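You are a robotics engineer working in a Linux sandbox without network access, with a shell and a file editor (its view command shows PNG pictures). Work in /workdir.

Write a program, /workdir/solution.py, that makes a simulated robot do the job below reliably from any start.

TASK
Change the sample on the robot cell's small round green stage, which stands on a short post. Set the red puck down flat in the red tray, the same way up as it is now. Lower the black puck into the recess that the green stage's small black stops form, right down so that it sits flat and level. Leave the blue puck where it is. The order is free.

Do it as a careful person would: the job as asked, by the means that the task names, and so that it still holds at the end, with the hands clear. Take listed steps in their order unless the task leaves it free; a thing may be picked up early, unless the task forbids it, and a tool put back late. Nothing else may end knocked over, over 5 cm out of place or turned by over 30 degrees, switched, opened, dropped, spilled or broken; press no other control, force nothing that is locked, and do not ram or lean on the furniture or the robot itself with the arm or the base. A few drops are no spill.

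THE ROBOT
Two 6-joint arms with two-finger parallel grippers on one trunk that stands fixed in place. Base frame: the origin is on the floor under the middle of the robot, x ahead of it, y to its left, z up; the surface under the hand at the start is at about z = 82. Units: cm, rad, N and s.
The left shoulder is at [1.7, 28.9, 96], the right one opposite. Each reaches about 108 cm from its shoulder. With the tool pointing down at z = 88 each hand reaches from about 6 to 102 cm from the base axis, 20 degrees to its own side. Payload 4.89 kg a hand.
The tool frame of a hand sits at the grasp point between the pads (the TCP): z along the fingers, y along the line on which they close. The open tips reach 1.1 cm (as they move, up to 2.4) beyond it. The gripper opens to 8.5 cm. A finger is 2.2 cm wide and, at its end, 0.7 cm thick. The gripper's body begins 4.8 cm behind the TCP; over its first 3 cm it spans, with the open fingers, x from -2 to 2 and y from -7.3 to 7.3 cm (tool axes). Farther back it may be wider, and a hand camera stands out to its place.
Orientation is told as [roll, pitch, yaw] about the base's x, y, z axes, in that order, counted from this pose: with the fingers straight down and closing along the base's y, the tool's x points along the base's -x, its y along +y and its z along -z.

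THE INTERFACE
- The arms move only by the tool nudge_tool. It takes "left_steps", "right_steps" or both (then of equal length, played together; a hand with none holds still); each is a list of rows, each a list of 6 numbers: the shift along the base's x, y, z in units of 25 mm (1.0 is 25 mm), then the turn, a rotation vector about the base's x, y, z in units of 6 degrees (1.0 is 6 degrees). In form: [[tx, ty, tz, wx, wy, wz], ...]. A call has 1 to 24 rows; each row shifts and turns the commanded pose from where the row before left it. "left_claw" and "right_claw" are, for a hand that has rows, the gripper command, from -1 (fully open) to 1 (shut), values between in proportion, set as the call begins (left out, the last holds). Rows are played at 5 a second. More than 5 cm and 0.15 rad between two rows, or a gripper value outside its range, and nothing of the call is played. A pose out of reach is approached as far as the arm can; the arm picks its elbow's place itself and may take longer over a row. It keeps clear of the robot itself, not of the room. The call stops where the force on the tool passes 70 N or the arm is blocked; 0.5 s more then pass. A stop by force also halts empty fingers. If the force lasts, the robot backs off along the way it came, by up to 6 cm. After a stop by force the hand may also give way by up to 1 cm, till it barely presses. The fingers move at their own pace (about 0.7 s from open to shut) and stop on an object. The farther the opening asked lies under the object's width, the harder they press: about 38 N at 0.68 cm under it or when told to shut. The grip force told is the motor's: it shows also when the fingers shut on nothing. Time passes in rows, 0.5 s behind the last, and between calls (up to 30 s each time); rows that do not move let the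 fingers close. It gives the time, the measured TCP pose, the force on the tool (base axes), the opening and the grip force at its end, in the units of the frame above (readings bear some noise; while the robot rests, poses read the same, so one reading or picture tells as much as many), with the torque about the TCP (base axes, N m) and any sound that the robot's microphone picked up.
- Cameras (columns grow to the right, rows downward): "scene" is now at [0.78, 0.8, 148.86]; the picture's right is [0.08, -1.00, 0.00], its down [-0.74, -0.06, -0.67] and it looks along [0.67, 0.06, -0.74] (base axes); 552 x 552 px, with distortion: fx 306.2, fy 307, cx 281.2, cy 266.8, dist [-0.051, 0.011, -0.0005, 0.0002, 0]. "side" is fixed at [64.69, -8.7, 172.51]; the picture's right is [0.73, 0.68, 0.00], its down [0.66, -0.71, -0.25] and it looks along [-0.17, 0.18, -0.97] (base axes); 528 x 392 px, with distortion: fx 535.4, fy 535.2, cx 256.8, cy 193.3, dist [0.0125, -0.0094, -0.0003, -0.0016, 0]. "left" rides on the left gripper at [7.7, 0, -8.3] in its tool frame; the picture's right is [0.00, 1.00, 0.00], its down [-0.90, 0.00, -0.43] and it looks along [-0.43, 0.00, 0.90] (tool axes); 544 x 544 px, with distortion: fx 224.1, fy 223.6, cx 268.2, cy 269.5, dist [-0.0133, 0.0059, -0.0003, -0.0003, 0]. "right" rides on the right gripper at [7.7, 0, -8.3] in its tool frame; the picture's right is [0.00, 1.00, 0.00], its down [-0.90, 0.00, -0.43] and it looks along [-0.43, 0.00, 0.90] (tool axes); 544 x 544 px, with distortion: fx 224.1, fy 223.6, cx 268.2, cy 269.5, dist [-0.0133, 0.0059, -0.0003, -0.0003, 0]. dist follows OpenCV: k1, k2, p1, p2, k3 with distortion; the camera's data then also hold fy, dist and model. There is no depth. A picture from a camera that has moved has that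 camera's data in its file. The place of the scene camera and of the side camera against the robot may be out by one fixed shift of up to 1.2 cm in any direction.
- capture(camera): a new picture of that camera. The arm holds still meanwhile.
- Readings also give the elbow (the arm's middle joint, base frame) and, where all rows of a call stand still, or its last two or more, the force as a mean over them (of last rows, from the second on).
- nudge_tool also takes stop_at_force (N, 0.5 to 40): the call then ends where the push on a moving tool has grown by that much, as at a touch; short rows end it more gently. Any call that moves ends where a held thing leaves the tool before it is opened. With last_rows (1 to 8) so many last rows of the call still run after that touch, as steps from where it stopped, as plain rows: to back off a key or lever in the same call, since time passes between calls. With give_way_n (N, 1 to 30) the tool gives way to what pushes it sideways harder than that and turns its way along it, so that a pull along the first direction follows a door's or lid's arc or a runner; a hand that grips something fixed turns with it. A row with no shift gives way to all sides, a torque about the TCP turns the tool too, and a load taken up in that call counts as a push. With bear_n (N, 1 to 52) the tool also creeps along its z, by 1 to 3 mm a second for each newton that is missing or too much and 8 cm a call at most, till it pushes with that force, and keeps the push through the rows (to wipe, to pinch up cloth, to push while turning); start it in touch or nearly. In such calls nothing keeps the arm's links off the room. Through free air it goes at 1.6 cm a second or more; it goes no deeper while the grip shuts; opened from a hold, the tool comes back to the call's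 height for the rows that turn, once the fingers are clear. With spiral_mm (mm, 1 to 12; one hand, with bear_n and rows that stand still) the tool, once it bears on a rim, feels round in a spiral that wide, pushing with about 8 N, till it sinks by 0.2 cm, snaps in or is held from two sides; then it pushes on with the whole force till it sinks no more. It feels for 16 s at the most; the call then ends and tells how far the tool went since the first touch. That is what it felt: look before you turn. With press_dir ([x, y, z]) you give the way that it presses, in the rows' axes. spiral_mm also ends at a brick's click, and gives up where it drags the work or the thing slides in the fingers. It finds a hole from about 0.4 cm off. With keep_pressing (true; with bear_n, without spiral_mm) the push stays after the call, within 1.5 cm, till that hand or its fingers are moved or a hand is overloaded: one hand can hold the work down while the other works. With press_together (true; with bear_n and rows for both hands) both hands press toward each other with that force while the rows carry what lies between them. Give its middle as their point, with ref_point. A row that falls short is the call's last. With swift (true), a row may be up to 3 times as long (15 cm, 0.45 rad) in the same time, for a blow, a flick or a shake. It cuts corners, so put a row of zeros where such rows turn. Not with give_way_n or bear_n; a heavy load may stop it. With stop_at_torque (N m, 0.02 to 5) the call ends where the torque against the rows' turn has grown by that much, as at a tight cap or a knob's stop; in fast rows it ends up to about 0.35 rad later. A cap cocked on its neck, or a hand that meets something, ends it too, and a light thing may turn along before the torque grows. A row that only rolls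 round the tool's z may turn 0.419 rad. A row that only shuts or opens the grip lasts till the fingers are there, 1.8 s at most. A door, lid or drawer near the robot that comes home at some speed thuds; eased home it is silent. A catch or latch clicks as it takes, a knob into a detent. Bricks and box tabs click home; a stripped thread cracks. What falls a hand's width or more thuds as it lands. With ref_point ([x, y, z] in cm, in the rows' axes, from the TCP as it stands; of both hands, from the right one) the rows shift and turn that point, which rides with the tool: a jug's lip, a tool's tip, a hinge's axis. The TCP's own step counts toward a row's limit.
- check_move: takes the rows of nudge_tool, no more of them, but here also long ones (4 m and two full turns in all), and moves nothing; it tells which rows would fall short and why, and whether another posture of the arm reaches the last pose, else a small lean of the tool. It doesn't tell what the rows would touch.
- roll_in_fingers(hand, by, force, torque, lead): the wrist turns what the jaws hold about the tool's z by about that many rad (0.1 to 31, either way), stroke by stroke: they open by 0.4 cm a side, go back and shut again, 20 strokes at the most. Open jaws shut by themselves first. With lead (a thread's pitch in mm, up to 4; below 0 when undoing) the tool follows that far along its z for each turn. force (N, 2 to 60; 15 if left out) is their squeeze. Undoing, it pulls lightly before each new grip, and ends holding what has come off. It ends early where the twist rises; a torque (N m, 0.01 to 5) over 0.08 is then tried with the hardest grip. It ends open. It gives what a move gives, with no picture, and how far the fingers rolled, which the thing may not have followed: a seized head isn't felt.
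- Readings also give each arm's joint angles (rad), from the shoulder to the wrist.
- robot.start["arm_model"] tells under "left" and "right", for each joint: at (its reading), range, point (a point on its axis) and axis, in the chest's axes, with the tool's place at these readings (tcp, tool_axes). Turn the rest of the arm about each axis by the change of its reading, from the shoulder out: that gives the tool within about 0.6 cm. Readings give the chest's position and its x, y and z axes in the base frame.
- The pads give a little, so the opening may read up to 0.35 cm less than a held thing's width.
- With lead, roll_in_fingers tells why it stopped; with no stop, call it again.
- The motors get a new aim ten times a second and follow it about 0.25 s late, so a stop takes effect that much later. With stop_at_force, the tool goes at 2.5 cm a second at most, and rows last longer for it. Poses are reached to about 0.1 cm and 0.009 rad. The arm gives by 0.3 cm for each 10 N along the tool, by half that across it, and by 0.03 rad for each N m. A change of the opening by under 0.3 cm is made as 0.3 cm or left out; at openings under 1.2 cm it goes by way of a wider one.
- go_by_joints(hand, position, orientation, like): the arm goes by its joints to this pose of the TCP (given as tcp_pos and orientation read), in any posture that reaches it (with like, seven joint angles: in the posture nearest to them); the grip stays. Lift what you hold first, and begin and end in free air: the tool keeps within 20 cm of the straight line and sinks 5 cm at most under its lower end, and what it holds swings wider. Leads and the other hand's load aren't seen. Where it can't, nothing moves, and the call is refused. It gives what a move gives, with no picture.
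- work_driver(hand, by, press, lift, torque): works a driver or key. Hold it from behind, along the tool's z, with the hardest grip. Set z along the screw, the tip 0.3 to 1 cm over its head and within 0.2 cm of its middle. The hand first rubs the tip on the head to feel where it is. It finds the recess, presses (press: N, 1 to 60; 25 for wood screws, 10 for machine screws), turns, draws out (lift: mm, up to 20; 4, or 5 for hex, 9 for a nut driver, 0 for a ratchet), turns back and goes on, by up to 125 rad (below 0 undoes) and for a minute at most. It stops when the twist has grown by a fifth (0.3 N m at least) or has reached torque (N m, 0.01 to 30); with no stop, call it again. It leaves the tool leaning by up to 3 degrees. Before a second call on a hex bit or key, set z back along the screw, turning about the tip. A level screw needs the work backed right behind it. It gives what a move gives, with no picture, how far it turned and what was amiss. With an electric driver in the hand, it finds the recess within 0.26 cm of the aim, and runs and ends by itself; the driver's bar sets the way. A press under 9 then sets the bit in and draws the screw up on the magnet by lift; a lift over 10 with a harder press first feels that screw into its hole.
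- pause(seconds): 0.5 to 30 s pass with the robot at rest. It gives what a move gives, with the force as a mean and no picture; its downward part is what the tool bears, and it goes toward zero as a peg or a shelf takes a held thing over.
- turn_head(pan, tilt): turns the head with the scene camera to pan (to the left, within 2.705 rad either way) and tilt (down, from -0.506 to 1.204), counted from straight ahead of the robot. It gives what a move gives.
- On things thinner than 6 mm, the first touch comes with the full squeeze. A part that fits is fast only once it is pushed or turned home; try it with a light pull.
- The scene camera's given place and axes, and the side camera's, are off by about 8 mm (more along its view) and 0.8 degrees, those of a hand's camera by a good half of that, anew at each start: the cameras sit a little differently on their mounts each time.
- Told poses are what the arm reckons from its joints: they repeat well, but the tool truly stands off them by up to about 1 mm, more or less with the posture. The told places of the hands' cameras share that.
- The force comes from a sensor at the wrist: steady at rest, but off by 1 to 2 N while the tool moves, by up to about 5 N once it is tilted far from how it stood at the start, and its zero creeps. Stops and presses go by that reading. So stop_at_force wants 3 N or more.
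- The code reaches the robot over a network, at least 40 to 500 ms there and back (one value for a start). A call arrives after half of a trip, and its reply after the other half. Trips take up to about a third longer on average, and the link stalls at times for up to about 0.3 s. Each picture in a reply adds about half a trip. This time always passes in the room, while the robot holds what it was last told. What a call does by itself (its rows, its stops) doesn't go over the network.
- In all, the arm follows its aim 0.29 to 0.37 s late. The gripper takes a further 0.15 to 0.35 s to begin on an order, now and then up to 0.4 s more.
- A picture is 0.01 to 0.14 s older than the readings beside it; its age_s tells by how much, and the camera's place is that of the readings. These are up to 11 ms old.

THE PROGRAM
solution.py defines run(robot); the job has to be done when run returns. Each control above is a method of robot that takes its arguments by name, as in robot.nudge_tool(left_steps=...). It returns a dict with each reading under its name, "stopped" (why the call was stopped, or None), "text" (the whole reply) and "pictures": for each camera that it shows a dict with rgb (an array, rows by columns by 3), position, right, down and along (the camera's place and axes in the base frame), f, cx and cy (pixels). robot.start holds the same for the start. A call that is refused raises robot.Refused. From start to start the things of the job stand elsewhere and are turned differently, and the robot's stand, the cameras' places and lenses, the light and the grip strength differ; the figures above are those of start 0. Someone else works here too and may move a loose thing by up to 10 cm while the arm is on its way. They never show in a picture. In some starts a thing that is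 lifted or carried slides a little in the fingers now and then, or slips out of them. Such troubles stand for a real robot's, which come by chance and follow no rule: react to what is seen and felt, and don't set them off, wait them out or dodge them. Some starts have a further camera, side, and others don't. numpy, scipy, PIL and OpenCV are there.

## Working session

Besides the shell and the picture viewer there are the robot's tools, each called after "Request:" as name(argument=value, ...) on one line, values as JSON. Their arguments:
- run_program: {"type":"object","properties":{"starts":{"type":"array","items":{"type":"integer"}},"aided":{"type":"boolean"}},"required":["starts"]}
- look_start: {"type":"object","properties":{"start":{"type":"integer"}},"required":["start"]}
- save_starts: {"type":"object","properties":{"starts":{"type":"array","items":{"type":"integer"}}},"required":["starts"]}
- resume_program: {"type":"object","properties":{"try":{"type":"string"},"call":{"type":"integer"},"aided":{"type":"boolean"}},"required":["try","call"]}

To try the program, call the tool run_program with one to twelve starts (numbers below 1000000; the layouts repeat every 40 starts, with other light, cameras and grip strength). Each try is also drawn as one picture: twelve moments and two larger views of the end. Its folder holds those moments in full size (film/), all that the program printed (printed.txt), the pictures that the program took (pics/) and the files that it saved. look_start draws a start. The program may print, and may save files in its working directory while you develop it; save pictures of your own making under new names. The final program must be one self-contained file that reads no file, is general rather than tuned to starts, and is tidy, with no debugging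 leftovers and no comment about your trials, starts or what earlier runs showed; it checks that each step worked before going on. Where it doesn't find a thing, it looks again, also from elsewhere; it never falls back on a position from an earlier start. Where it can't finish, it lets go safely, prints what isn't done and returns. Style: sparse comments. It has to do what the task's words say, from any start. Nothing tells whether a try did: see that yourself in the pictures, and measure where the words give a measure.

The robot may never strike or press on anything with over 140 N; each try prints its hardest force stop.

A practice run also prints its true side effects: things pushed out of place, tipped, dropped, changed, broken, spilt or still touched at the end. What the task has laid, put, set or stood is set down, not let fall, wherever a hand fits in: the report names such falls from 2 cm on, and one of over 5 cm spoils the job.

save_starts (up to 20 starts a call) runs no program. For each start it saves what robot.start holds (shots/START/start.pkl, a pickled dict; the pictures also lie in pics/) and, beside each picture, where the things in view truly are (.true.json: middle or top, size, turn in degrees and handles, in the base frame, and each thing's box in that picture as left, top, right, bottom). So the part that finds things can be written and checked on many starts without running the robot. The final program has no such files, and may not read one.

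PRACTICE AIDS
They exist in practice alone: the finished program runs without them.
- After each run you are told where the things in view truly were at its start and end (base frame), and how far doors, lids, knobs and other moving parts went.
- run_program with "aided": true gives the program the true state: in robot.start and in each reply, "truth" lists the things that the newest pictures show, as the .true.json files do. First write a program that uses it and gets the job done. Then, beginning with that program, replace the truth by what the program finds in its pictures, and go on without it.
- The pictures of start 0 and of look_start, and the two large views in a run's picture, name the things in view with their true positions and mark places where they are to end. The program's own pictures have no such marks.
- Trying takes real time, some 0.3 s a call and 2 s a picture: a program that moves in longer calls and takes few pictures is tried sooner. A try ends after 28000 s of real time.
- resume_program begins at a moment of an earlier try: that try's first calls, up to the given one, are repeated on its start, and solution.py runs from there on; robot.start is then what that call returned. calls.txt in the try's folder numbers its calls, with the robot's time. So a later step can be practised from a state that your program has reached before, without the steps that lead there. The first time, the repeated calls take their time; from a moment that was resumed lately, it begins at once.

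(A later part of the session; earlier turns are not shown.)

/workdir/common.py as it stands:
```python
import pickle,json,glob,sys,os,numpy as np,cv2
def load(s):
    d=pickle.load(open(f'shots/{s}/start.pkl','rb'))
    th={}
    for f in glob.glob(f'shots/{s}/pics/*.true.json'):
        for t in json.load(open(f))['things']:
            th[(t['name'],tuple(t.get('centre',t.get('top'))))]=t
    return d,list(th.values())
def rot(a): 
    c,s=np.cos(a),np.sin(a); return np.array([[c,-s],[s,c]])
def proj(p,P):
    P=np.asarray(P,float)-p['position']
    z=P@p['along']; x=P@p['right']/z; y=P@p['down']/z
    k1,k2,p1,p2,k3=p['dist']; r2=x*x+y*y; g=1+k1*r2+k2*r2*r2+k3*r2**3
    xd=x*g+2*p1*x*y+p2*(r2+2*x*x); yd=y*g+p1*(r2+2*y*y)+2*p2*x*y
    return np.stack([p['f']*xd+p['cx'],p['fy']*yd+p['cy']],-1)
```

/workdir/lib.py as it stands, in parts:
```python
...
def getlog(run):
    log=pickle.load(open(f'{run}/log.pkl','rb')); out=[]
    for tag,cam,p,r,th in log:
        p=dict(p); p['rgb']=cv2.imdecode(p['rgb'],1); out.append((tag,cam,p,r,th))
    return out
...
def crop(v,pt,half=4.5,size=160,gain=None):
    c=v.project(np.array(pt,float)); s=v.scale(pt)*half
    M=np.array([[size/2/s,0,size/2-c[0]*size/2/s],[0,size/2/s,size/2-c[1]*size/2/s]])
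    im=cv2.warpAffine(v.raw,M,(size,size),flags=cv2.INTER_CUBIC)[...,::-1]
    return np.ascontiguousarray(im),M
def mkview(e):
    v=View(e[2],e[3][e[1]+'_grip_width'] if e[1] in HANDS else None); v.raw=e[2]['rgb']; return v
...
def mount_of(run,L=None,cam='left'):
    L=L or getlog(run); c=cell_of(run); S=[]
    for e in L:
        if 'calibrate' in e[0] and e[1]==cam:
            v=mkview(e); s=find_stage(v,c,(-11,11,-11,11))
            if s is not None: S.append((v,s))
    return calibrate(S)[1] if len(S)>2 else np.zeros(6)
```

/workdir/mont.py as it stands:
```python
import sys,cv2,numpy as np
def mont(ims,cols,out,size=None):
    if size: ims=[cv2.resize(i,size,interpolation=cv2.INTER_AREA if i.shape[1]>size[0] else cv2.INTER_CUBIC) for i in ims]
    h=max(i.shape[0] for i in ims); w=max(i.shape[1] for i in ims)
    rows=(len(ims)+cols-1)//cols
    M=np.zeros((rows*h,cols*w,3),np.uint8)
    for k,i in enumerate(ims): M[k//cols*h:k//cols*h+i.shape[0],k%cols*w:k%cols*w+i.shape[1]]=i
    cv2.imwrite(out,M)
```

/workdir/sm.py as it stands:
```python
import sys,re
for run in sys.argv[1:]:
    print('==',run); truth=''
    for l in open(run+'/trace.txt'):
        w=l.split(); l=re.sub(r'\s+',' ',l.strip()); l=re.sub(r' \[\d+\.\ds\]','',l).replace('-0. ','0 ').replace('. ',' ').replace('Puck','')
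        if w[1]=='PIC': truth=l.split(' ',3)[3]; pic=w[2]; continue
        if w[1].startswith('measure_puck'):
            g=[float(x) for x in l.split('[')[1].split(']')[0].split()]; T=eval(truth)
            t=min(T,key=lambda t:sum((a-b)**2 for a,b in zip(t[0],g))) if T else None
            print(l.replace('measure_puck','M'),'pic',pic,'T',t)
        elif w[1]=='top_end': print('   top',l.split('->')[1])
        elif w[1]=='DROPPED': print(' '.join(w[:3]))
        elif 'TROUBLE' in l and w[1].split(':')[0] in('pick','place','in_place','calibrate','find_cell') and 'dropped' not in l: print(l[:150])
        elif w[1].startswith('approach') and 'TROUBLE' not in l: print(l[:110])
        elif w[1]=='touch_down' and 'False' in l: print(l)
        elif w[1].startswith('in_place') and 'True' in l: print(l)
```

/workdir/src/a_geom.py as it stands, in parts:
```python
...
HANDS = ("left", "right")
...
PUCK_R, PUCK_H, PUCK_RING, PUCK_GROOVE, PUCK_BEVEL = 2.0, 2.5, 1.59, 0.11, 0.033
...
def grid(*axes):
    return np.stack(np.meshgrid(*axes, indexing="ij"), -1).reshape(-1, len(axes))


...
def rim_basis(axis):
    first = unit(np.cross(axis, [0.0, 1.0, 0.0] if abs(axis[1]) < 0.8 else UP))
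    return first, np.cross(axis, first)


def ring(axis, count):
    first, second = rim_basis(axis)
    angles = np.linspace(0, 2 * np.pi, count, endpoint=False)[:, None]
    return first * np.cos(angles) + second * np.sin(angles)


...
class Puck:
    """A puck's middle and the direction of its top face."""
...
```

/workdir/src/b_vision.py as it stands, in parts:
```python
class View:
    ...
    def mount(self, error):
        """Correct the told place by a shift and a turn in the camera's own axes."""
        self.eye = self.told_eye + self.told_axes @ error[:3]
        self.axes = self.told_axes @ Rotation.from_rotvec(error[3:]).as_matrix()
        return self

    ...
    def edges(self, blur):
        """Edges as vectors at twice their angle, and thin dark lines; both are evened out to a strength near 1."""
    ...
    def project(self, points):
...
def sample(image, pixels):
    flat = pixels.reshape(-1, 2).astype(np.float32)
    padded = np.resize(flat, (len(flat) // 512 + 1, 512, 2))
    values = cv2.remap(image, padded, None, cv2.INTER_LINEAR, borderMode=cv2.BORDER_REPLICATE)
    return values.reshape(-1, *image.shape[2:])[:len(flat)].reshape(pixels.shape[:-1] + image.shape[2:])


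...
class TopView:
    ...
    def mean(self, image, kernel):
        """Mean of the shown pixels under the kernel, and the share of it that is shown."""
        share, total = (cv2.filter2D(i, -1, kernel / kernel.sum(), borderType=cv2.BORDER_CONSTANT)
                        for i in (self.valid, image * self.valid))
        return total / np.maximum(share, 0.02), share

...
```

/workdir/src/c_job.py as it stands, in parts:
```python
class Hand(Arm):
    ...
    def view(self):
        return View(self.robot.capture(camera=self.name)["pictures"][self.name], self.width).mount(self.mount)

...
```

```bash
cd /workdir && sed -i "s/elif w\[1\]=='touch_down' and/elif w[1].startswith('draw_out'): print(l[:100])\n        elif w[1]=='touch_down' and/" sm.py && python sm.py runs/012_start3 runs/012_start16 | cut -c1-150 | head -110
```

```text
== runs/012_start3
28.1 approach:red -> ([74.63 7.04 93.14 -2.09 0 ], ([0 0 1.89],[0 0 -1.]))
43.1 DROPPED red
67.6 M:red -> (([72.09 -3.16 84 ],[0.99 0.14 0 ]), 0.13) pic 9 T ([68.5, -12.3, 83.6], 0)
94.5 M:red -> (([ 68.49 -12.18 83.65],[0 0 1.]), 0.49) pic 13 T ([68.5, -12.3, 83.6], 0)
   top  [0 0 1.]
116.7 draw_out:red -> None
132.9 M:red -> (([ 69.62 -12.25 83.65],[0 0 1.]), 0.51) pic 17 T ([69.6, -12.2, 83.6], 0)
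   top  [0 0 1.]
140.6 approach:red -> ([ 69.58 -12.2 85.54 -1.57 0 ], ([0 0 1.89],[0 0 -1.]))
144.5 pick:red TROUBLE the left hand did not arrive: stopped in row 13 (left hand): the force on the tool changed by as much as was asked
167.8 M:red -> (([ 69.64 -12.2 83.65],[0 0 1.]), 0.62) pic 22 T ([69.6, -12.2, 83.6], 0)
   top  [0 0 1.]
174.6 approach:red -> ([ 69.57 -11.63 85.78 -1.57 0.35], ([0.25 0 2.18],[-0.34 0 -0.94]))
178.5 pick:red TROUBLE the left hand did not arrive: stopped in row 13 (left hand): the force on the tool changed by as much as was asked
203.2 M:red -> (([ 69.6 -12.14 83.65],[0 0 1.]), 0.50) pic 27 T ([69.6, -12.2, 83.6], 0)
   top  [0 0 -1.]
214.7 approach:red -> ([ 69.74 -11.13 85.72 -1.75 0.7 ], ([0.59 0 2.21],[ 0.64 0 0.77]))
218.5 pick:red TROUBLE the left hand did not arrive: stopped in row 13 (left hand): the force on the tool changed by as much as was asked
242.1 M:red -> (([ 69.58 -12.15 83.65],[0 0 1.]), 0.59) pic 32 T ([69.6, -12.2, 83.6], 0)
   top  [0 0 1.]
248.1 approach:red -> ([ 69.65 -12.48 85.69 -1.22 -0.17], ([-0.1 0 2.06],[ 0.17 0 -0.98]))
251.9 pick:red TROUBLE the left hand did not arrive: stopped in row 13 (left hand): the force on the tool changed by as much as was asked
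274.4 M:red -> (([72.13 -3.55 84.02],[1 0.07 0 ]), 0.10) pic 37 T ([69.6, -12.2, 83.6], 0)
297.4 M:red -> (([ 69.56 -12.15 83.65],[0 0 1.]), 0.55) pic 41 T ([69.6, -12.2, 83.6], 0)
   top  [0 0 1.]
304.3 approach:red -> ([ 69.45 -11.93 85.69 -1.22 0.17], ([0.1 0 2.06],[-0.17 0 -0.98]))
308.3 pick:red TROUBLE the left hand did not arrive: stopped in row 13 (left hand): the force on the tool changed by as much as was asked
331.5 M:red -> (([ 72.89 -12.93 84.07],[1 0.07 0 ]), 0.11) pic 46 T ([69.5, -12.2, 83.6], 0)
353.5 M:red -> (([ 69.52 -12.24 83.65],[0 0 1.]), 0.62) pic 50 T ([69.5, -12.2, 83.6], 0)
   top  [0 0 1.]
367.5 approach:red -> ([ 69.65 -11.9 85.69 1.57 -0.17], ([-0.1 0 2.06],[ 0.17 0 -0.98]))
371.4 pick:red TROUBLE the left hand did not arrive: stopped in row 13 (left hand): the force on the tool changed by as much as was asked
392.9 M:red -> (([ 69.49 -12.23 83.65],[0 0 1.]), 0.49) pic 55 T ([69.5, -12.2, 83.6], 0)
   top  [0 0 -1.]
413.4 draw_out:red -> None
429.7 M:red -> (([ 70.01 -12.14 83.65],[0 0 1.]), 0.56) pic 59 T ([70.0, -12.2, 83.6], 0)
   top  [0 0 1.]
438.4 approach:red -> ([ 69.95 -11.56 85.78 1.92 -0.35], ([-0.25 0 2.18],[ 0.34 0 -0.94]))
451.2 DROPPED red
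469.8 M:red -> (([67.54 -4.75 84.4 ],[-0.98 -0.19 0 ]), 0.13) pic 64 T ([71.1, -11.7, 83.6], 0)
489.8 M:red -> (([ 71.1 -11.69 83.65],[0 0 1.]), 0.62) pic 68 T ([71.1, -11.7, 83.6], 0)
   top  [0 0 1.]
511.2 draw_out:red -> None
532.4 M:red -> (([ 69.98 -11.7 83.65],[0 0 1.]), 0.48) pic 72 T ([70.0, -11.8, 83.6], 0)
   top  [0 0 -1.]
542.5 approach:red -> ([ 69.91 -10.68 85.72 -1.57 0.7 ], ([0.59 0 2.21],[ 0.64 0 0.77]))
582.8 M:red -> (([65.71 22.37 84 ],[-0.95 0.32 0 ]), 0.51) pic 79 T ([65.8, 22.4, 84.0], 90)
594.8 approach:red -> ([65.82 22.32 86.84 1.24 0 ], ([0 0 2.84],[0 1 0.]))
617.7 touch_down -> False
640.9 M:red -> (([89.59 8.75 84 ],[-0.65 -0.76 0 ]), 0.49) pic 88 T ([89.6, 8.7, 84.0], 90)
656.4 approach:red -> ([88.3 7.27 85.15 0.81 0.7 ], ([-0.74 0 2.12],[ 0.77 0 -0.64]))
665.5 place TROUBLE the left hand did not arrive: stopped in row 4 (left hand): the held thing left the tool
685.7 M:red -> (([82.86 0.85 83.25],[0 0 1.]), 0.53) pic 93 T ([82.9, 0.9, 83.2], 0)
   top  [0 0 1.]
693.5 approach:red -> ([82.95 0.85 85.14 0.17 0 ], ([0 0 1.89],[0 0 -1.]))
712.5 touch_down -> False
738.6 M:red -> (([69.81 -8.08 83.65],[0 0 1.]), 0.60) pic 102 T ([69.8, -8.0, 83.6], 0)
   top  [0 0 1.]
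738.6 in_place:red -> True
750.8 approach:black -> ([ 81.17 -16.09 85.38 -1.4 0.35], ([0.25 0 2.18],[-0.34 0 -0.94]))
766.0 DROPPED black
798.8 M:black -> (([70.64 -3.89 83.65],[0 0 1.]), 0.39) pic 108 T ([70.6, -4.0, 83.6], 0)
   top  [0 0 -1.]
821.3 draw_out:black -> None
842.4 M:black -> (([69.44 -4.03 83.65],[0 0 1.]), 0.39) pic 112 T ([69.5, -4.1, 83.6], 0)
   top  [0 0 1.]
849.2 approach:black -> ([69.38 -4.08 85.54 -1.57 0 ], ([0 0 1.89],[0 0 -1.]))
888.8 M:black -> (([74.72 7.02 91.25],[0 0 1.]), 0.35) pic 119 T ([74.7, 7.0, 91.2], 0)
   top  [0 0 1.]
888.8 in_place:black -> True
905.7 M:red -> (([69.75 -8.04 83.65],[0 0 1.]), 0.60) pic 122 T ([69.8, -8.1, 83.6], 0)
   top  [0 0 1.]
918.3 in_place:red -> True
930.9 M:black -> (([74.68 7.02 91.25],[0 0 1.]), 0.37) pic 127 T ([74.7, 7.0, 91.2], 0)
   top  [0 0 1.]
930.9 in_place:black -> True
== runs/012_start16
27.6 approach:red -> ([73.38 9.8 93.14 -2.09 0 ], ([0 0 1.89],[0 0 -1.]))
42.5 DROPPED red
67.0 M:red -> (([69.84 -1.5 83.65],[0 0 1.]), 0.47) pic 9 T ([70.0, -1.5, 83.6], 0)
   top  [0 0 1.]
88.4 draw_out:red -> None
105.9 M:red -> (([66.81 -0.92 84.27],[ 0 -1 0.]), 0.07) pic 13 T ([68.0, -4.7, 83.6], 0)
129.8 M:red -> (([67.96 -4.66 83.65],[0 0 1.]), 0.57) pic 17 T ([68.0, -4.7, 83.6], 0)
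   top  [0 0 1.]
138.1 approach:red -> ([68.27 -4.64 85.69 0.17 -0.17], ([-0.1 0 2.06],[ 0.17 0 -0.98]))
150.5 DROPPED red
175.3 M:red -> (([67.12 -1.79 83.65],[0 0 1.]), 0.56) pic 22 T ([67.2, -1.8, 83.6], 0)
   top  [0 0 1.]
197.7 draw_out:red -> None
215.0 M:red -> (([68.56 -1.58 83.65],[0 0 1.]), 0.56) pic 26 T ([68.6, -1.6, 83.6], 0)
   top  [0 0 1.]
220.2 approach:red -> ([68.61 -1.5 85.54 1.57 0 ], ([0 0 1.89],[0 0 -1.]))
224.2 pick:red TROUBLE the left hand did not arrive: stopped in row 13 (left hand): the force on the tool changed by as much as was asked
245.4 M:red -> (([68.51 -1.55 83.65],[0 0 1.]), 0.55) pic 31 T ([68.6, -1.6, 83.6], 0)
   top  [0 0 1.]
251.9 approach:red -> ([68.44 -1.64 85.54 -1.4 0 ], ([0 0 1.89],[0 0 -1.]))
255.7 pick:red TROUBLE the left hand did not arrive: stopped in row 13 (left hand): the force on the tool changed by as much as was asked
277.6 M:red -> (([68.51 -1.58 83.65],[0 0 1.]), 0.50) pic 36 T ([68.6, -1.6, 83.6], 0)
   top  [0 0 1.]
284.7 approach:red -> ([68.62 -2.11 85.78 -1.4 -0.35], ([-0.25 0 2.18],[ 0.34 0 -0.94]))
324.8 M:red -> (([69 -5.64 83.65],[0 0 1.]), 0.60) pic 43 T ([69.1, -5.6, 83.6], 0)
   top  [0 0 1.]
324.8 in_place:red -> True
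330.2 approach:black -> ([81.9 1.05 85.14 1.22 0 ], ([0 0 1.89],[0 0 -1.]))
345.6 DROPPED black
377.2 M:black -> (([80.47 20.17 84.18],[-0.08 0.94 0.32]), 0.13) pic 48 T ([84.8, -5.5, 83.2], 0)
408.4 M:black -> (([ 80.63 -16.38 84.83],[ 0.08 -0.8 0.6 ]), 0.22) pic 52 T ([84.8, -5.5, 83.2], 0)
432.6 M:black -> (([96.57 -3.54 87.5 ],[-0.07 1 0 ]), 0.08) pic 56 T ([84.8, -5.5, 83.2], 0)
```

```bash
cd /workdir && python sm.py runs/012_start16 | cut -c1-130 | sed -n 33,70p; awk '$1>=105 && $1<=146' runs/012_start3/trace.txt | grep -v "search\|fit_" | cut -c1-170 | tail -32; cat lib.py
```

```text
432.6 M:black -> (([96.57 -3.54 87.5 ],[-0.07 1 0 ]), 0.08) pic 56 T ([84.8, -5.5, 83.2], 0)
459.5 M:black -> (([79.14 3.27 84 ],[-0.1 1 0 ]), 0.11) pic 60 T ([84.8, -5.5, 83.2], 0)
488.8 M:black -> (([88.59 -0.27 84 ],[-0.14 0.99 0 ]), 0.06) pic 64 T ([84.8, -5.5, 83.2], 0)
515.1 M:black -> (([68.43 -9.93 83.65],[0 0 1.]), 0.32) pic 68 T ([68.6, -9.9, 83.6], 0)
   top  [0 0 1.]
536.8 draw_out:black -> None
553.3 M:black -> (([97.01 4.31 87.37],[0.99 0.11 0 ]), 0.09) pic 72 T ([84.8, -5.5, 83.2], 0)
581.8 M:black -> (([74.87 25.95 84.18],[-0.09 0.86 0.51]), 0.08) pic 76 T ([69.1, -5.6, 83.6], 0)
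607.6 M:black -> (([84.51 13.11 84.1 ],[ 0.1 -0.84 0.53]), 0.13) pic 80 T ([84.8, -5.5, 83.2], 0)
623.9 M:black -> (([97.06 1.25 87.5 ],[ 1 -0.09 0 ]), 0.09) pic 84 T ([84.8, -5.5, 83.2], 0)
659.4 M:black -> (([ 81.88 -10.41 84.44],[-0.08 0.8 -0.59]), 0.17) pic 89 T ([84.8, -5.5, 83.2], 0)
684.3 M:black -> (([102.15 13.99 84 ],[-0.1 0.99 0 ]), 0.10) pic 93 T ([84.8, -5.5, 83.2], 0)
713.1 M:black -> (([80.37 5.52 85.59],[-0.07 0.79 0.61]), 0.12) pic 97 T ([84.8, -5.5, 83.2], 0)
746.5 M:black -> (([89.32 39.4 84.13],[-0.07 0.73 0.68]), 0.12) pic 101 T ([69.1, -5.6, 83.6], 0)
776.1 M:black -> (([64.08 -6.23 84.17],[-0.82 -0.08 -0.57]), 0.04) pic 105 T ([69.1, -5.6, 83.6], 0)
802.7 M:black -> (([69.44 -9.83 83.65],[0 0 1.]), 0.26) pic 109 T ([69.5, -9.8, 83.6], 0)
834.6 M:black -> (([56.19 35.69 84.86],[-0.08 0.77 0.63]), 0.08) pic 113 T ([69.1, -5.6, 83.6], 0)
864.2 M:black -> (([77.81 4.03 84.76],[-0.11 0.99 0.08]), 0.11) pic 117 T ([84.8, -5.5, 83.2], 0)
882.8 M:black -> (([97.1 -0.48 87.5 ],[0.98 0.21 0 ]), 0.09) pic 121 T ([84.8, -5.5, 83.2], 0)
912.5 M:black -> (([74.01 28.52 84.3 ],[ 0.08 -0.81 0.58]), 0.09) pic 125 T ([69.1, -5.6, 83.6], 0)
912.5 pick:black TROUBLE the black puck was not found
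947.8 M:black -> (([78.67 35.82 84 ],[ 0.18 -0.98 0 ]), 0.05) pic 129 T ([84.8, -5.5, 83.2], 0)
976.8 M:black -> (([62.62 -0.97 84.13],[ 0.11 -0.87 0.48]), 0.13) pic 133 T ([69.1, -5.6, 83.6], 0)
1005.5 M:black -> (([95.79 0.54 88.17],[0.84 0.04 0.54]), 0.11) pic 137 T ([84.8, -5.5, 83.2], 0)
1032.1 M:black -> (([ 74.79 -15.41 84 ],[-0.1 0.99 0 ]), 0.07) pic 141 T ([69.5, -9.8, 83.6], 0)
1059.1 M:black -> (([103.98 0.1 86.56],[ 0.66 -0.04 0.75]), 0.30) pic 145 T ([84.8, -5.5, 83.2], 0)
   top  [ 0.66 -0.04 0.75]
1059.1 pick:black TROUBLE no hand can get at the black puck
1097.7 M:black -> (([90.84 33.13 84.45],[-0.1 0.95 -0.3 ]), 0.08) pic 149 T ([84.8, -5.5, 83.2], 0)
1125.5 M:black -> (([ 82.07 -16.38 85.33],[-0.08 0.97 -0.25]), 0.16) pic 153 T ([84.8, -5.5, 83.2], 0)
1150.9 M:black -> (([92.44 23.82 84.37],[-0.1 0.96 0.24]), 0.08) pic 157 T ([84.8, -5.5, 83.2], 0)
1167.5 M:black -> (([101.07 4.57 88.51],[0.64 0.04 0.77]), 0.28) pic 161 T ([84.8, -5.5, 83.2], 0)
   top  [0.64 0.04 0.77]
1179.4 approach:black -> ([100.35 4.74 89.66 0.11 0.7 ], ([0 0 1.5],[-0.98 0 -0.17]))
1184.0 pick:black TROUBLE the fingers missed the black puck
1207.9 M:black -> (([97.1 4.72 87.5 ],[-0.21 0.98 0 ]), 0.09) pic 166 T ([84.8, -5.5, 83.2], 0)
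1233.5 M:black -> (([ 80.96 -16.41 84.9 ],[ 0.05 -1 0 ]), 0.14) pic 170 T ([84.8, -5.5, 83.2], 0)
 108.6   . nudge l [68.45, -12.12, 86.53] [-0.002, -0.002, -1.519] 4.79 0.2 [0.2, -0.4, 1.1] ["stopped in row 15 (left hand): the force on the tool changed by as much as 
 109.5   . nudge l [68.43, -12.13, 86.62] [0.009, 0.005, -1.517] 4.79 0.0 [0.3, -0.2, 0.6] 
 110.9   . nudge l [68.43, -12.12, 86.7] [0.009, 0.005, -1.517] 4.0 34.4 [0.1, -0.3, 2.5] 
 112.6   . nudge l [69.62, -12.06, 86.74] [-0.002, -0.002, -1.518] 4.0 34.6 [-0.2, -0.2, 0.8] 
 113.9   . nudge l [69.62, -12.06, 86.73] [-0.002, -0.002, -1.517] 4.82 0.0 [-0.2, 0.0, 0.4] 
 116.7   . nudge l [69.6, -12.08, 91.61] [-0.002, -0.002, -1.517] 4.82 0.0 [0.1, -0.2, 0.2] 
 116.7  draw_out:red -> None [0.0s]
 118.7     . nudge l [70.18, -3.65, 98.98] [0.0, 0.187, -1.812] 4.82 0.0 [-0.3, -0.5, 0.3] 
 118.7     PIC 14 [([69.6, -12.2, 83.6], 0), ([81.3, -16.7, 83.2], 0), ([85.3, -8.7, 83.2], 0)]
 122.2     . nudge l [70.65, -14.21, 89.78] [-0.003, -0.134, -1.703] 4.82 0.1 [0.2, -0.2, 0.6] 
 122.2     PIC 15 [([69.6, -12.2, 83.6], 0), ([81.3, -16.7, 83.2], 0), ([85.3, -8.7, 83.2], 0)]
 127.3     . nudge l [67.42, -12.39, 92.82] [0.005, -0.178, 0.446] 4.82 0.1 [0.3, -0.4, 0.1] 
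 129.7     . nudge l [68.23, -9.48, 91.36] [-0.009, -0.398, 1.194] 4.82 0.1 [-0.6, -0.6, 0.4] 
 129.7     PIC 16 [([69.6, -12.2, 83.6], 0), ([81.3, -16.7, 83.2], 0), ([85.3, -8.7, 83.2], 0)]
 132.9     . nudge l [71.53, -9.28, 90.34] [0.005, -0.211, 0.007] 4.82 0.0 [-0.3, -0.8, 0.4] 
 132.9     PIC 17 [([69.6, -12.2, 83.6], 0), ([81.3, -16.7, 83.2], 0), ([85.3, -8.7, 83.2], 0)]
 132.9     measure_puck:red -> (Puck([ 69.62 -12.25  83.65],[0. 0. 1.]), 0.51) [3.2s]
 132.9     top_end -> [0. 0. 1.] [0.0s]
 132.9    plan:red -> 1.09 held [-0. -0. -1.] take [  4.7   69.62 -12.25  85.54  -1.57   0.  ] put [ 5.5  69.42 -8.24 85.54  0.17  0.  ] [0. 0. 1.] [5.1s]
 140.6    . nudge l [69.63, -12.31, 90.42] [0.003, 0.002, -1.571] 4.82 0.0 [0.2, 0.3, 0.4] 
 140.6    PIC 18 [([69.6, -12.2, 83.6], 0), ([81.3, -16.7, 83.2], 0), ([85.3, -8.7, 83.2], 0)]
 140.6    anything_moved -> False [0.1s]
 140.6   approach:red -> ([ 69.58 -12.2   85.54  -1.57   0.  ], Puck([0.   0.   1.89],[-0. -0. -1.])) [5.2s]
 144.5   . nudge l [69.62, -12.19, 85.98] [0.0, -0.006, -1.569] 4.82 0.0 [0.3, 0.4, 1.0] ["stopped in row 13 (left hand): the force on the tool changed by as much as was 
 144.5  pick:red TROUBLE the left hand did not arrive: stopped in row 13 (left hand): the force on the tool changed by as much as was asked
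from common import load
import pickle,time,sys,glob,json,os
from mont import mont
for f in ('a_geom','b_vision'): exec(compile(open(f'src/{f}.py').read(),f'src/{f}.py','exec'))
np.set_printoptions(precision=2,suppress=True,linewidth=200)
def getlog(run):
    log=pickle.load(open(f'{run}/log.pkl','rb')); out=[]
    for tag,cam,p,r,th in log:
        p=dict(p); p['rgb']=cv2.imdecode(p['rgb'],1); out.append((tag,cam,p,r,th))
    return out
def cell_of(run):
    d,th=load(int(run.split('start')[-1])%40)
    n=[t for t in th if 'nest' in t['name']][0]; return Cell(n['top'][:2]+[82],np.radians(n['yaw']))
def frame_of(r,h='left'):
    return np.array(r[h+'_tcp_pos']),Rotation.from_euler('xyz',r[h+'_orientation']).as_matrix()@TOOL_DOWN
def crop(v,pt,half=4.5,size=160,gain=None):
    c=v.project(np.array(pt,float)); s=v.scale(pt)*half
    M=np.array([[size/2/s,0,size/2-c[0]*size/2/s],[0,size/2/s,size/2-c[1]*size/2/s]])
    im=cv2.warpAffine(v.raw,M,(size,size),flags=cv2.INTER_CUBIC)[...,::-1]
    return np.ascontiguousarray(im),M
def mkview(e):
    v=View(e[2],e[3][e[1]+'_grip_width'] if e[1] in HANDS else None); v.raw=e[2]['rgb']; return v
def black_of(e,cell):
    bl=cell.foot+turn_z(cell.yaw)@[9.7,-16.4,1.25]
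    c=[t for t in e[4] or [] if 'workp' in t['name'] and abs(t['centre'][2]-83.2)<0.15 and np.linalg.norm(t['centre']-bl)>1]
    return np.r_[c[0]['centre'][:2],83.25] if c else None
def mount_of(run,L=None,cam='left'):
    L=L or getlog(run); c=cell_of(run); S=[]
    for e in L:
        if 'calibrate' in e[0] and e[1]==cam:
            v=mkview(e); s=find_stage(v,c,(-11,11,-11,11))
            if s is not None: S.append((v,s))
    return calibrate(S)[1] if len(S)>2 else np.zeros(6)
```

```bash
cd /workdir && cat > t3.py <<'EOF'
from lib import *
ims=[]
for run,ids,pt in (('runs/012_start16',[66,67,68,107,108,109],None),('runs/012_start3',[25,26,27,106,107,108],None)):
    L=getlog(run); m=mount_of(run,L)
    for i in ids:
        v=mkview(L[i]).mount(m)
        c={66:[68.6,-9.9],67:[68.6,-9.9],68:[68.6,-9.9]}.get(i,[69.5,-9.8]) if '16' in run else [69.6,-12.2] if i<100 else [70.6,-4]
        ims.append(crop(v,c+[83.9],4.5,250)[0])
mont(ims,6,'v/a1.png')
EOF
python t3.py
```

```text
(no output)
```

View /workdir/v/a1.png

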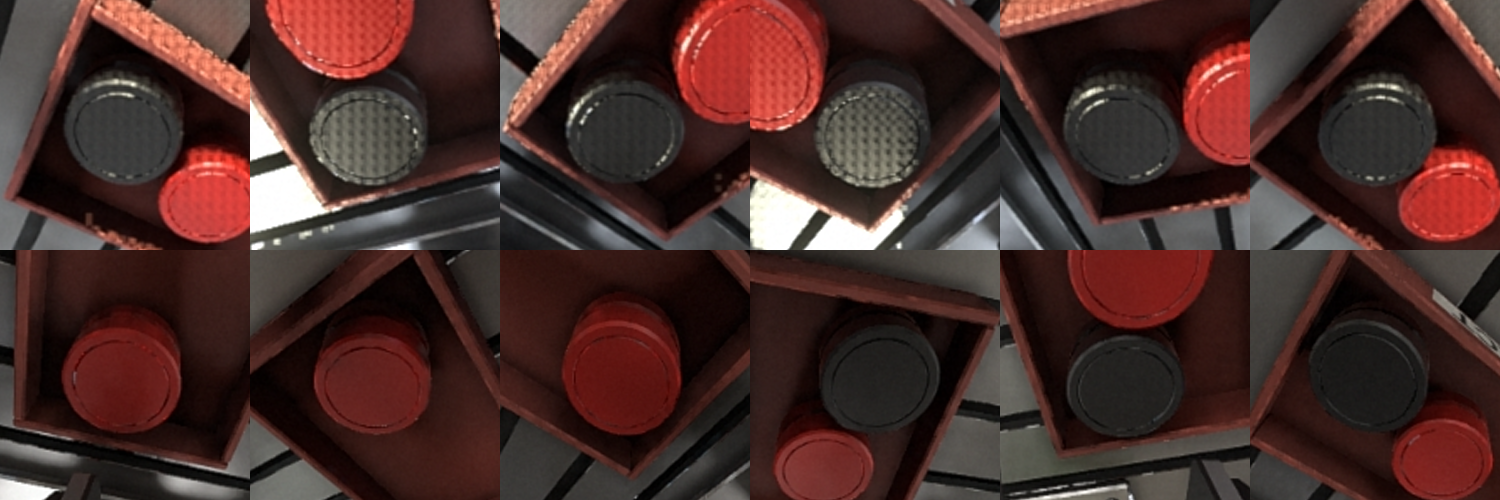

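```bash
cd /workdir && ls -la runs/01[0-2]*/log.pkl runs/009*/log.pkl | awk '{print $5,$9}'; cat > t4.py <<'EOF'
from lib import *
L=getlog('runs/012_start3')
for t in L[79][4]:
    if 'workp' in t['name']: print(t)
for t in L[107][4]:
    if 'workp' in t['name']: print(t)
EOF
python t4.py; for r in runs/011*; do echo $r; python sm.py $r | grep "M:black" | awk '{ for(i=1;i<=NF;i++) if($i=="pic") m=$(i-1)+0; if (m>0.2) print}' | cut -c1-125 | head -16; done; free -g | head -2
```

```text
54617341 runs/009_start16/log.pkl
10029236 runs/009_start17/log.pkl
58188500 runs/009_start18/log.pkl
11959681 runs/009_start6/log.pkl
13010612 runs/010_start16/log.pkl
19213829 runs/010_start17/log.pkl
11839160 runs/010_start18/log.pkl
608394468 runs/011_start11/log.pkl
725411657 runs/011_start18/log.pkl
191068638 runs/011_start4/log.pkl
78960499 runs/012_start16/log.pkl
53569286 runs/012_start3/log.pkl
{'name': 'round workpiece', 'centre': [65.8, 22.4, 84.0], 'size': [4.0, 4.0, 2.5], 'yaw': 71.0, 'tilt': 90, 'foot_top_z': [81.5, 86.5]}
{'name': 'round workpiece', 'centre': [81.3, -16.7, 83.2], 'size': [4.0, 4.0, 2.5], 'yaw': 126.0, 'tilt': 0, 'foot_top_z': [82.0, 84.5]}
{'name': 'round workpiece', 'centre': [85.3, -8.7, 83.2], 'size': [4.0, 4.0, 2.5], 'yaw': 29.0, 'tilt': 0, 'foot_top_z': [82.0, 84.5]}
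{'name': 'round workpiece', 'centre': [69.8, -8.1, 83.6], 'size': [4.0, 4.0, 2.5], 'yaw': 106.0, 'tilt': 0, 'foot_top_z': [82.4, 84.9]}
{'name': 'round workpiece', 'centre': [70.6, -4.0, 83.6], 'size': [4.0, 4.0, 2.5], 'yaw': 141.0, 'tilt': 0, 'foot_top_z': [82.4, 84.9]}
{'name': 'round workpiece', 'centre': [85.3, -8.7, 83.2], 'size': [4.0, 4.0, 2.5], 'yaw': 29.0, 'tilt': 0, 'foot_top_z': [82.0, 84.5]}
runs/011_start11
4711.1 M:black -> (([79.46 -1.58 91.53],[-0.22 -0.04 0.98]), 0.43) pic 820 T ([79.5, -1.5, 91.6], 12)
4762.5 M:black -> (([81.14 6.29 83.25],[0 0 1.]), 0.41) pic 825 T ([81.2, 6.4, 83.2], 180)
4930.6 M:black -> (([78.82 7.87 83.25],[0 0 1.]), 0.44) pic 847 T ([78.8, 7.9, 83.2], 0)
4981.3 M:black -> (([81.12 12.62 83.25],[0 0 1.]), 0.44) pic 852 T ([81.2, 12.6, 83.2], 0)
5030.2 M:black -> (([80.69 14.72 83.25],[0 0 1.]), 0.35) pic 859 T ([80.7, 14.9, 83.2], 0)
5114.0 M:black -> (([73.94 8.72 83.25],[0 0 1.]), 0.42) pic 868 T ([74.0, 8.7, 83.2], 180)
5158.1 M:black -> (([68.57 13.77 83.25],[0 0 1.]), 0.43) pic 875 T ([68.6, 13.8, 83.2], 180)
5392.4 M:black -> (([101.06 -11.2 87.92],[0.82 0.04 0.57]), 0.23) pic 908 T ([106.5, -19.8, 84.0], 90)
5421.8 M:black -> (([68.16 11.38 83.25],[0 0 1.]), 0.45) pic 912 T ([68.2, 11.4, 83.2], 0)
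5463.6 M:black -> (([78.41 -1.52 91.25],[0 0 1.]), 0.35) pic 919 T ([78.4, -1.4, 91.2], 0)
8429.6 M:black -> (([78.32 -1.43 91.25],[0 0 1.]), 0.40) pic 1405 T ([78.4, -1.4, 91.2], 0)
runs/011_start18
533.1 M:black -> (([ 83.45 -28.4 84.45],[-0.02 0.72 -0.69]), 0.21) pic 57 T ([86.8, -17.7, 83.2], 0)
1002.7 M:black -> (([96.52 -8.15 84.14],[ 0.7 -0.02 0.71]), 0.27) pic 120 T ([86.8, -17.7, 83.2], 0)
1062.5 M:black -> (([100.2 -8.76 85.65],[0.65 0.04 0.76]), 0.26) pic 129 T ([100.0, -22.7, 83.2], 180)
1357.0 M:black -> (([ 90.98 -21.63 85.07],[ 0.01 -0.85 0.52]), 0.22) pic 166 T ([86.8, -17.7, 83.2], 0)
1905.8 M:black -> (([ 83.14 -28.54 84.7 ],[-0.03 0.84 -0.55]), 0.27) pic 237 T ([86.8, -17.7, 83.2], 0)
1985.1 M:black -> (([ 82.29 -27.55 85.72],[ 0.04 -0.75 0.66]), 0.21) pic 247 T ([86.8, -17.7, 83.2], 0)
2352.6 M:black -> (([ 77.88 -21.33 84.67],[ 0.03 -0.68 0.73]), 0.22) pic 299 T ([71.1, -17.1, 83.6], 0)
2626.0 M:black -> (([96.59 -9.34 88.95],[0.66 0.01 0.75]), 0.28) pic 333 T ([86.8, -17.7, 83.2], 0)
2749.7 M:black -> (([ 99.74 -22.7 83.25],[0 0 1.]), 0.30) pic 346 T ([100.0, -22.7, 83.2], 180)
2867.4 M:black -> (([ 99.77 -22.72 83.25],[0 0 1.]), 0.35) pic 362 T ([100.0, -22.7, 83.2], 180)
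3297.9 M:black -> (([ 99.77 -22.68 83.25],[0 0 1.]), 0.30) pic 418 T ([100.0, -22.7, 83.2], 180)
3386.2 M:black -> (([ 99.54 -22.56 83.58],[ 0.15 -0.1 0.98]), 0.34) pic 430 T ([100.0, -22.7, 83.2], 180)
3944.3 M:black -> (([ 64.4 -14.28 84.15],[ 0.06 -0.64 0.77]), 0.23) pic 500 T ([71.1, -17.1, 83.6], 0)
4292.9 M:black -> (([ 99.78 -22.76 83.25],[0 0 1.]), 0.32) pic 543 T ([100.0, -22.7, 83.2], 180)
4324.0 M:black -> (([ 99.78 -22.73 83.25],[0 0 1.]), 0.30) pic 547 T ([100.0, -22.7, 83.2], 180)
4398.5 M:black -> (([ 99.75 -22.75 83.25],[0 0 1.]), 0.26) pic 556 T ([100.0, -22.7, 83.2], 180)
runs/011_start19
runs/011_start4
899.6 M:black -> (([ 90.88 -18.42 84 ],[1 0.1 0 ]), 0.47) pic 100 T ([90.9, -18.4, 84.0], 90)
958.0 M:black -> (([ 80.63 -22.41 84.54],[ 0.1 -0.75 0.65]), 0.23) pic 108 T ([84.5, -12.6, 83.2], 0)
981.2 M:black -> (([ 90.89 -18.38 84 ],[1 0.07 0 ]), 0.54) pic 112 T ([90.9, -18.4, 84.0], 90)
1010.0 M:black -> (([ 90.9 -18.45 84 ],[1 0.08 0 ]), 0.39) pic 116 T ([90.9, -18.4, 84.0], 90)
1106.6 M:black -> (([ 90.93 -18.39 84 ],[1 0.06 0 ]), 0.43) pic 128 T ([90.9, -18.4, 84.0], 90)
1167.6 M:black -> (([ 90.88 -18.42 84 ],[1 0.06 0 ]), 0.49) pic 136 T ([90.9, -18.4, 84.0], 90)
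1224.1 M:black -> (([ 90.87 -18.32 84 ],[0.99 0.13 0 ]), 0.45) pic 144 T ([90.9, -18.4, 84.0], 90)
1258.6 M:black -> (([ 90.94 -18.46 84 ],[1 0.09 0 ]), 0.44) pic 148 T ([90.9, -18.4, 84.0], 90)
1287.8 M:black -> (([ 90.9 -18.43 84 ],[1 0.1 0 ]), 0.47) pic 152 T ([90.9, -18.4, 84.0], 90)
1342.8 M:black -> (([ 90.91 -18.41 84 ],[1 0.07 0 ]), 0.46) pic 160 T ([90.9, -18.4, 84.0], 90)
1395.2 M:black -> (([ 90.89 -18.4 84 ],[1 0.08 0 ]), 0.49) pic 168 T ([90.9, -18.4, 84.0], 90)
1465.7 M:black -> (([ 90.88 -18.36 84 ],[1 0.06 0 ]), 0.48) pic 176 T ([90.9, -18.4, 84.0], 90)
1499.0 M:black -> (([ 90.92 -18.41 84 ],[0.99 0.12 0 ]), 0.47) pic 180 T ([90.9, -18.4, 84.0], 90)
1557.8 M:black -> (([ 90.88 -18.37 84 ],[-1 -0.07 0 ]), 0.51) pic 188 T ([90.9, -18.4, 84.0], 90)
1658.6 M:black -> (([ 90.9 -18.4 84 ],[1 0.08 0 ]), 0.46) pic 200 T ([90.9, -18.4, 84.0], 90)
1689.1 M:black -> (([ 90.92 -18.4 84 ],[-0.99 -0.11 0 ]), 0.48) pic 204 T ([90.9, -18.4, 84.0], 90)
               total        used        free      shared  buff/cache   available
Mem:               3           0           3           0           0           3Traceback (most recent call last):
  File "/workdir/sm.py", line 4, in <module>
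    for l in open(run+'/trace.txt'):
             ~~~~^^^^^^^^^^^^^^^^^^
FileNotFoundError: [Errno 2] No such file or directory: 'runs/011_start19/trace.txt'
```

```bash
cd /workdir && cat > mkset.py <<'EOF'
from lib import *
import re
S=[];E=[]
for run in sorted(glob.glob('runs/00[6-9]_*')+glob.glob('runs/01[0-2]_*')):
    if not os.path.exists(run+'/trace.txt'): continue
    raw=pickle.load(open(run+'/log.pkl','rb'))
    if not raw or not raw[0][4]: continue
    def dec(e): p=dict(e[2]); p['rgb']=cv2.imdecode(p['rgb'],1); return (e[0],e[1],p,e[3],e[4])
    M={h:mount_of(run,[dec(e) for e in raw if 'calibrate' in e[0] and e[1]==h][:5] or [dec(raw[0])],h) for h in HANDS}
    s=[];ex=[]
    for l in open(run+'/trace.txt'):
        w=l.split()
        if w[1]=='PIC': pic=int(w[2])
        elif w[1]=='search:black': s.append(pic)
        elif w[1].startswith('measure_puck'):
            n=[float(x) for x in re.findall(r'-?\d+\.?\d*(?:e-?\d+)?',l.split('->')[1])]
            ex.append((pic,w[1].split(':')[1],n[:3],n[3:6],n[6]))
    s=sorted(set(s)); s=[s[i] for i in sorted(set(np.linspace(0,len(s)-1,28).astype(int)))] if s else []
    S+=[(run,i,raw[i],M[raw[i][1]]) for i in s]
    seen=[];nf=0
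    for pic,col,c,a,m in ex:
        T=[t for t in raw[pic][4] if 'workp' in t['name'] and np.linalg.norm(np.array(t['centre'])-c)<1.5]
        key=(tuple(T[0]['centre']) if T else None)
        if (T and seen.count(key)<4) or (not T and m>0.19 and seen.count(None)<10):
            seen.append(key); E.append((run,pic,raw[pic-2:pic+1],M[raw[pic][1]],col,c,a,m,T[0] if T else None))
    print(run,len(s),len(seen),end='; '); del raw
pickle.dump(S,open('set_search.pkl','wb')); pickle.dump(E,open('set_exam.pkl','wb'))
EOF
python mkset.py; ls -la set_*
```

```text
runs/008_start16 1 0; runs/008_start17 1 0; runs/008_start18 1 0; runs/008_start6 1 0; runs/009_start16 2 10; runs/009_start17 1 3; runs/009_start18 18 8; runs/009_start6 1 4; runs/010_start16 3 3; runs/010_start17 1 6; runs/010_start18 2 4; runs/011_start11 23 20; runs/011_start18 28 21; runs/011_start4 28 21; runs/012_start16 28 12; runs/012_start3 4 19; -rw-r--r-- 1 agent agent 172990786 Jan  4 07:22 set_exam.pkl
-rw-r--r-- 1 agent agent  64421291 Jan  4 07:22 set_search.pkl
```

```bash
cd /workdir && cat > t5.py <<'EOF'
from lib import *
def dec(e): p=dict(e[2]); p['rgb']=cv2.imdecode(p['rgb'],1); return (e[0],e[1],p,e[3],e[4])
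E=pickle.load(open('set_exam.pkl','rb'))
def ringness(view,puck,axis):
    circle=ring(axis,72); lines=view.edges(1.0)[1]
    top=puck.centre+axis*PUCK_H/2
    old=np.median(sample(lines,view.project(top+circle*PUCK_RING)))
    sh=grid(*[np.linspace(-.16,.16,9)]*2)@np.array(rim_basis(axis))
    val=sample(lines,view.project(top+sh[:,None]+circle*PUCK_RING))
    return old,np.median(val,1).max(),np.maximum(val,0).mean(1).max()
out={0:[],180:[]}
for run,pic,es,m,col,c,a,merit,T in E:
    if not T or not (T['tilt']<40 or T['tilt']>140) or abs(a[2])<.7: continue
    V=[mkview(dec(e)).mount(m) for e in es]; p=Puck(c,a); ax=p.axis*np.sign(p.axis[2])
    r=np.array([ringness(v,p,ax) for v in V])
    out[0 if T['tilt']<90 else 180].append((*r.mean(0).round(2).tolist(),run[5:],pic,col,T['tilt']))
print(len(out[0]),len(out[180]))
for x in sorted(out[0])[:10]: print('up',x)
for x in sorted(out[180],key=lambda x:-x[1])[:8]: print('down',x)
print(np.array([x[:3] for x in out[0]]).min(0),np.array([x[:3] for x in out[180]]).max(0))
EOF
python t5.py
```

```text
77 15
up (-0.05999999865889549, 0.4399999976158142, 0.4000000059604645, '011_start11', 847, 'black', 0)
up (-0.0, 0.23000000417232513, 0.25999999046325684, '009_start18', 69, 'black', 0)
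up (0.0, 0.38999998569488525, 0.36000001430511475, '012_start3', 108, 'black', 0)
up (0.05000000074505806, 0.47999998927116394, 0.4300000071525574, '011_start11', 852, 'black', 0)
up (0.07000000029802322, 0.25, 0.30000001192092896, '009_start16', 15, 'red', 0)
up (0.09000000357627869, 0.38999998569488525, 0.3799999952316284, '012_start3', 27, 'red', 0)
up (0.10999999940395355, 0.4300000071525574, 0.38999998569488525, '012_start3', 72, 'red', 0)
up (0.10999999940395355, 0.44999998807907104, 0.41999998688697815, '012_start3', 55, 'red', 0)
up (0.12999999523162842, 0.23000000417232513, 0.2800000011920929, '009_start16', 34, 'red', 0)
up (0.12999999523162842, 0.4699999988079071, 0.46000000834465027, '012_start3', 119, 'black', 0)
down (0.07999999821186066, 0.2199999988079071, 0.27000001072883606, '011_start18', 418, 'black', 180)
down (0.05000000074505806, 0.20999999344348907, 0.25999999046325684, '011_start11', 868, 'black', 180)
down (0.07000000029802322, 0.20000000298023224, 0.27000001072883606, '011_start18', 346, 'black', 180)
down (0.019999999552965164, 0.1899999976158142, 0.23999999463558197, '011_start11', 875, 'black', 180)
down (0.07999999821186066, 0.18000000715255737, 0.27000001072883606, '011_start18', 430, 'black', 180)
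down (0.07000000029802322, 0.17000000178813934, 0.25999999046325684, '011_start18', 362, 'black', 180)
down (0.07999999821186066, 0.15000000596046448, 0.17000000178813934, '011_start4', 9, 'red', 180)
down (0.05000000074505806, 0.11999999731779099, 0.17000000178813934, '009_start18', 82, 'red', 166)
[-0.06  0.19  0.25] [0.08 0.22 0.27]
```

```bash
cd /workdir && cat > t5.py <<'EOF'
from lib import *
def dec(e): p=dict(e[2]); p['rgb']=cv2.imdecode(p['rgb'],1); return (e[0],e[1],p,e[3],e[4])
E=pickle.load(open('set_exam.pkl','rb'))
VAR=[(d,k,t,sp) for d in (.11,.15) for k in (4,8) for t in (0,.006,.012) for sp in (.16,)]
def ringness(view,puck,axis):
    circle=ring(axis,192); shade=np.sqrt(view.rgb+.05).mean(2)
    top=puck.centre+axis*PUCK_H/2; out=[]
    for d,k,t,sp in VAR:
        sh=grid(*[np.linspace(-sp,sp,9)]*2)@np.array(rim_basis(axis))
        a,b,c=(sample(shade,view.project(top+sh[:,None]+circle*(PUCK_RING+o))).reshape(len(sh),-1,k).mean(2) for o in (-d,0,d))
        out.append((np.minimum(a,c)-b>t).mean(1).max())
    return out
out={0:[],180:[]};N={0:[],180:[]}
for run,pic,es,m,col,c,a,merit,T in E:
    if not T or not (T['tilt']<40 or T['tilt']>140) or abs(a[2])<.7: continue
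    V=[mkview(dec(e)).mount(m) for e in es]; p=Puck(c,a); ax=p.axis*np.sign(p.axis[2])
    r=np.array([ringness(v,p,ax) for v in V]); k=0 if T['tilt']<90 else 180
    out[k].append(r.mean(0)); N[k].append((run[5:],pic,round(merit,2)))
U,D=np.array(out[0]),np.array(out[180])
for i,v in enumerate(VAR): print(v,np.sort(U[:,i])[:5],np.sort(D[:,i])[::-1][:4],N[0][U[:,i].argmin()],N[180][D[:,i].argmax()])
EOF
python t5.py
```

```text
(0.11, 4, 0, 0.16) [0.39 0.52 0.55 0.56 0.56] [0.5  0.49 0.49 0.47] ('009_start18', 69, 0.1) ('009_start18', 25, 0.72)
(0.11, 4, 0.006, 0.16) [0.34 0.49 0.51 0.51 0.51] [0.26 0.25 0.24 0.23] ('009_start18', 69, 0.1) ('011_start11', 875, 0.43)
(0.11, 4, 0.012, 0.16) [0.32 0.44 0.46 0.47 0.48] [0.16 0.15 0.12 0.11] ('009_start18', 69, 0.1) ('011_start18', 362, 0.35)
(0.11, 8, 0, 0.16) [0.43 0.54 0.56 0.56 0.58] [0.56 0.53 0.51 0.51] ('009_start18', 69, 0.1) ('009_start18', 25, 0.72)
(0.11, 8, 0.006, 0.16) [0.33 0.49 0.5  0.51 0.53] [0.33 0.25 0.25 0.25] ('009_start18', 69, 0.1) ('011_start11', 868, 0.42)
(0.11, 8, 0.012, 0.16) [0.31 0.46 0.47 0.47 0.49] [0.15 0.14 0.14 0.1 ] ('009_start18', 69, 0.1) ('011_start11', 868, 0.42)
(0.15, 4, 0, 0.16) [0.44 0.6  0.6  0.6  0.62] [0.5  0.5  0.5  0.49] ('009_start18', 69, 0.1) ('009_start18', 25, 0.72)
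(0.15, 4, 0.006, 0.16) [0.39 0.56 0.57 0.59 0.59] [0.33 0.32 0.31 0.31] ('009_start18', 69, 0.1) ('011_start18', 362, 0.35)
(0.15, 4, 0.012, 0.16) [0.37 0.52 0.55 0.58 0.58] [0.22 0.21 0.21 0.19] ('009_start18', 69, 0.1) ('011_start18', 362, 0.35)
(0.15, 8, 0, 0.16) [0.44 0.6  0.61 0.65 0.67] [0.57 0.54 0.53 0.53] ('009_start18', 69, 0.1) ('011_start18', 362, 0.35)
(0.15, 8, 0.006, 0.16) [0.38 0.58 0.58 0.6  0.6 ] [0.42 0.38 0.32 0.31] ('009_start18', 69, 0.1) ('011_start11', 868, 0.42)
(0.15, 8, 0.012, 0.16) [0.36 0.53 0.56 0.58 0.58] [0.22 0.19 0.18 0.18] ('009_start18', 69, 0.1) ('011_start11', 868, 0.42)
```

```bash
cd /workdir && python - <<'EOF'
s=open('t5.py').read()
s=s.replace("VAR=[(d,k,t,sp) for d in (.11,.15) for k in (4,8) for t in (0,.006,.012) for sp in (.16,)]","VAR=[(d,k,t,.16,R) for d in (.13,) for k in (8,16) for t in (.012,.02) for R in (PUCK_RING,1.1)]").replace("for d,k,t,sp in","for d,k,t,sp,R in").replace("(PUCK_RING+o)","(R+o)")
s=s[:s.index("for i,v in enumerate")]+'''
for i in range(0,len(VAR),2): print(VAR[i],'up',np.sort(U[:,i])[1:5],'down',np.sort(D[:,i])[::-1][:3],'ctrl',np.sort(U[:,i+1])[::-1][:5],'diff',np.sort(U[:,i]-U[:,i+1])[1:5],np.sort(D[:,i]-D[:,i+1])[::-1][:3])
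'''
open('t5.py','w').write(s)
EOF
python t5.py
```

```text
(0.13, 8, 0.012, 0.16, 1.59) up [0.49 0.51 0.54 0.54] down [0.18 0.17 0.17] ctrl [0.33 0.32 0.32 0.32 0.31] diff [0.21 0.22 0.25 0.26] [0.08 0.06 0.03]
(0.13, 8, 0.02, 0.16, 1.59) up [0.47 0.47 0.49 0.5 ] down [0.1  0.08 0.07] ctrl [0.21 0.21 0.21 0.21 0.21] diff [0.28 0.29 0.29 0.32] [0.07 0.04 0.04]
(0.13, 16, 0.012, 0.16, 1.59) up [0.53 0.53 0.58 0.58] down [0.22 0.17 0.14] ctrl [0.33 0.33 0.33 0.31 0.28] diff [0.25 0.25 0.28 0.33] [0.08 0.06 0.06]
(0.13, 16, 0.02, 0.16, 1.59) up [0.47 0.5  0.53 0.53] down [0.08 0.08 0.08] ctrl [0.22 0.22 0.19 0.19 0.17] diff [0.33 0.33 0.39 0.39] [0.08 0.08 0.08]
```

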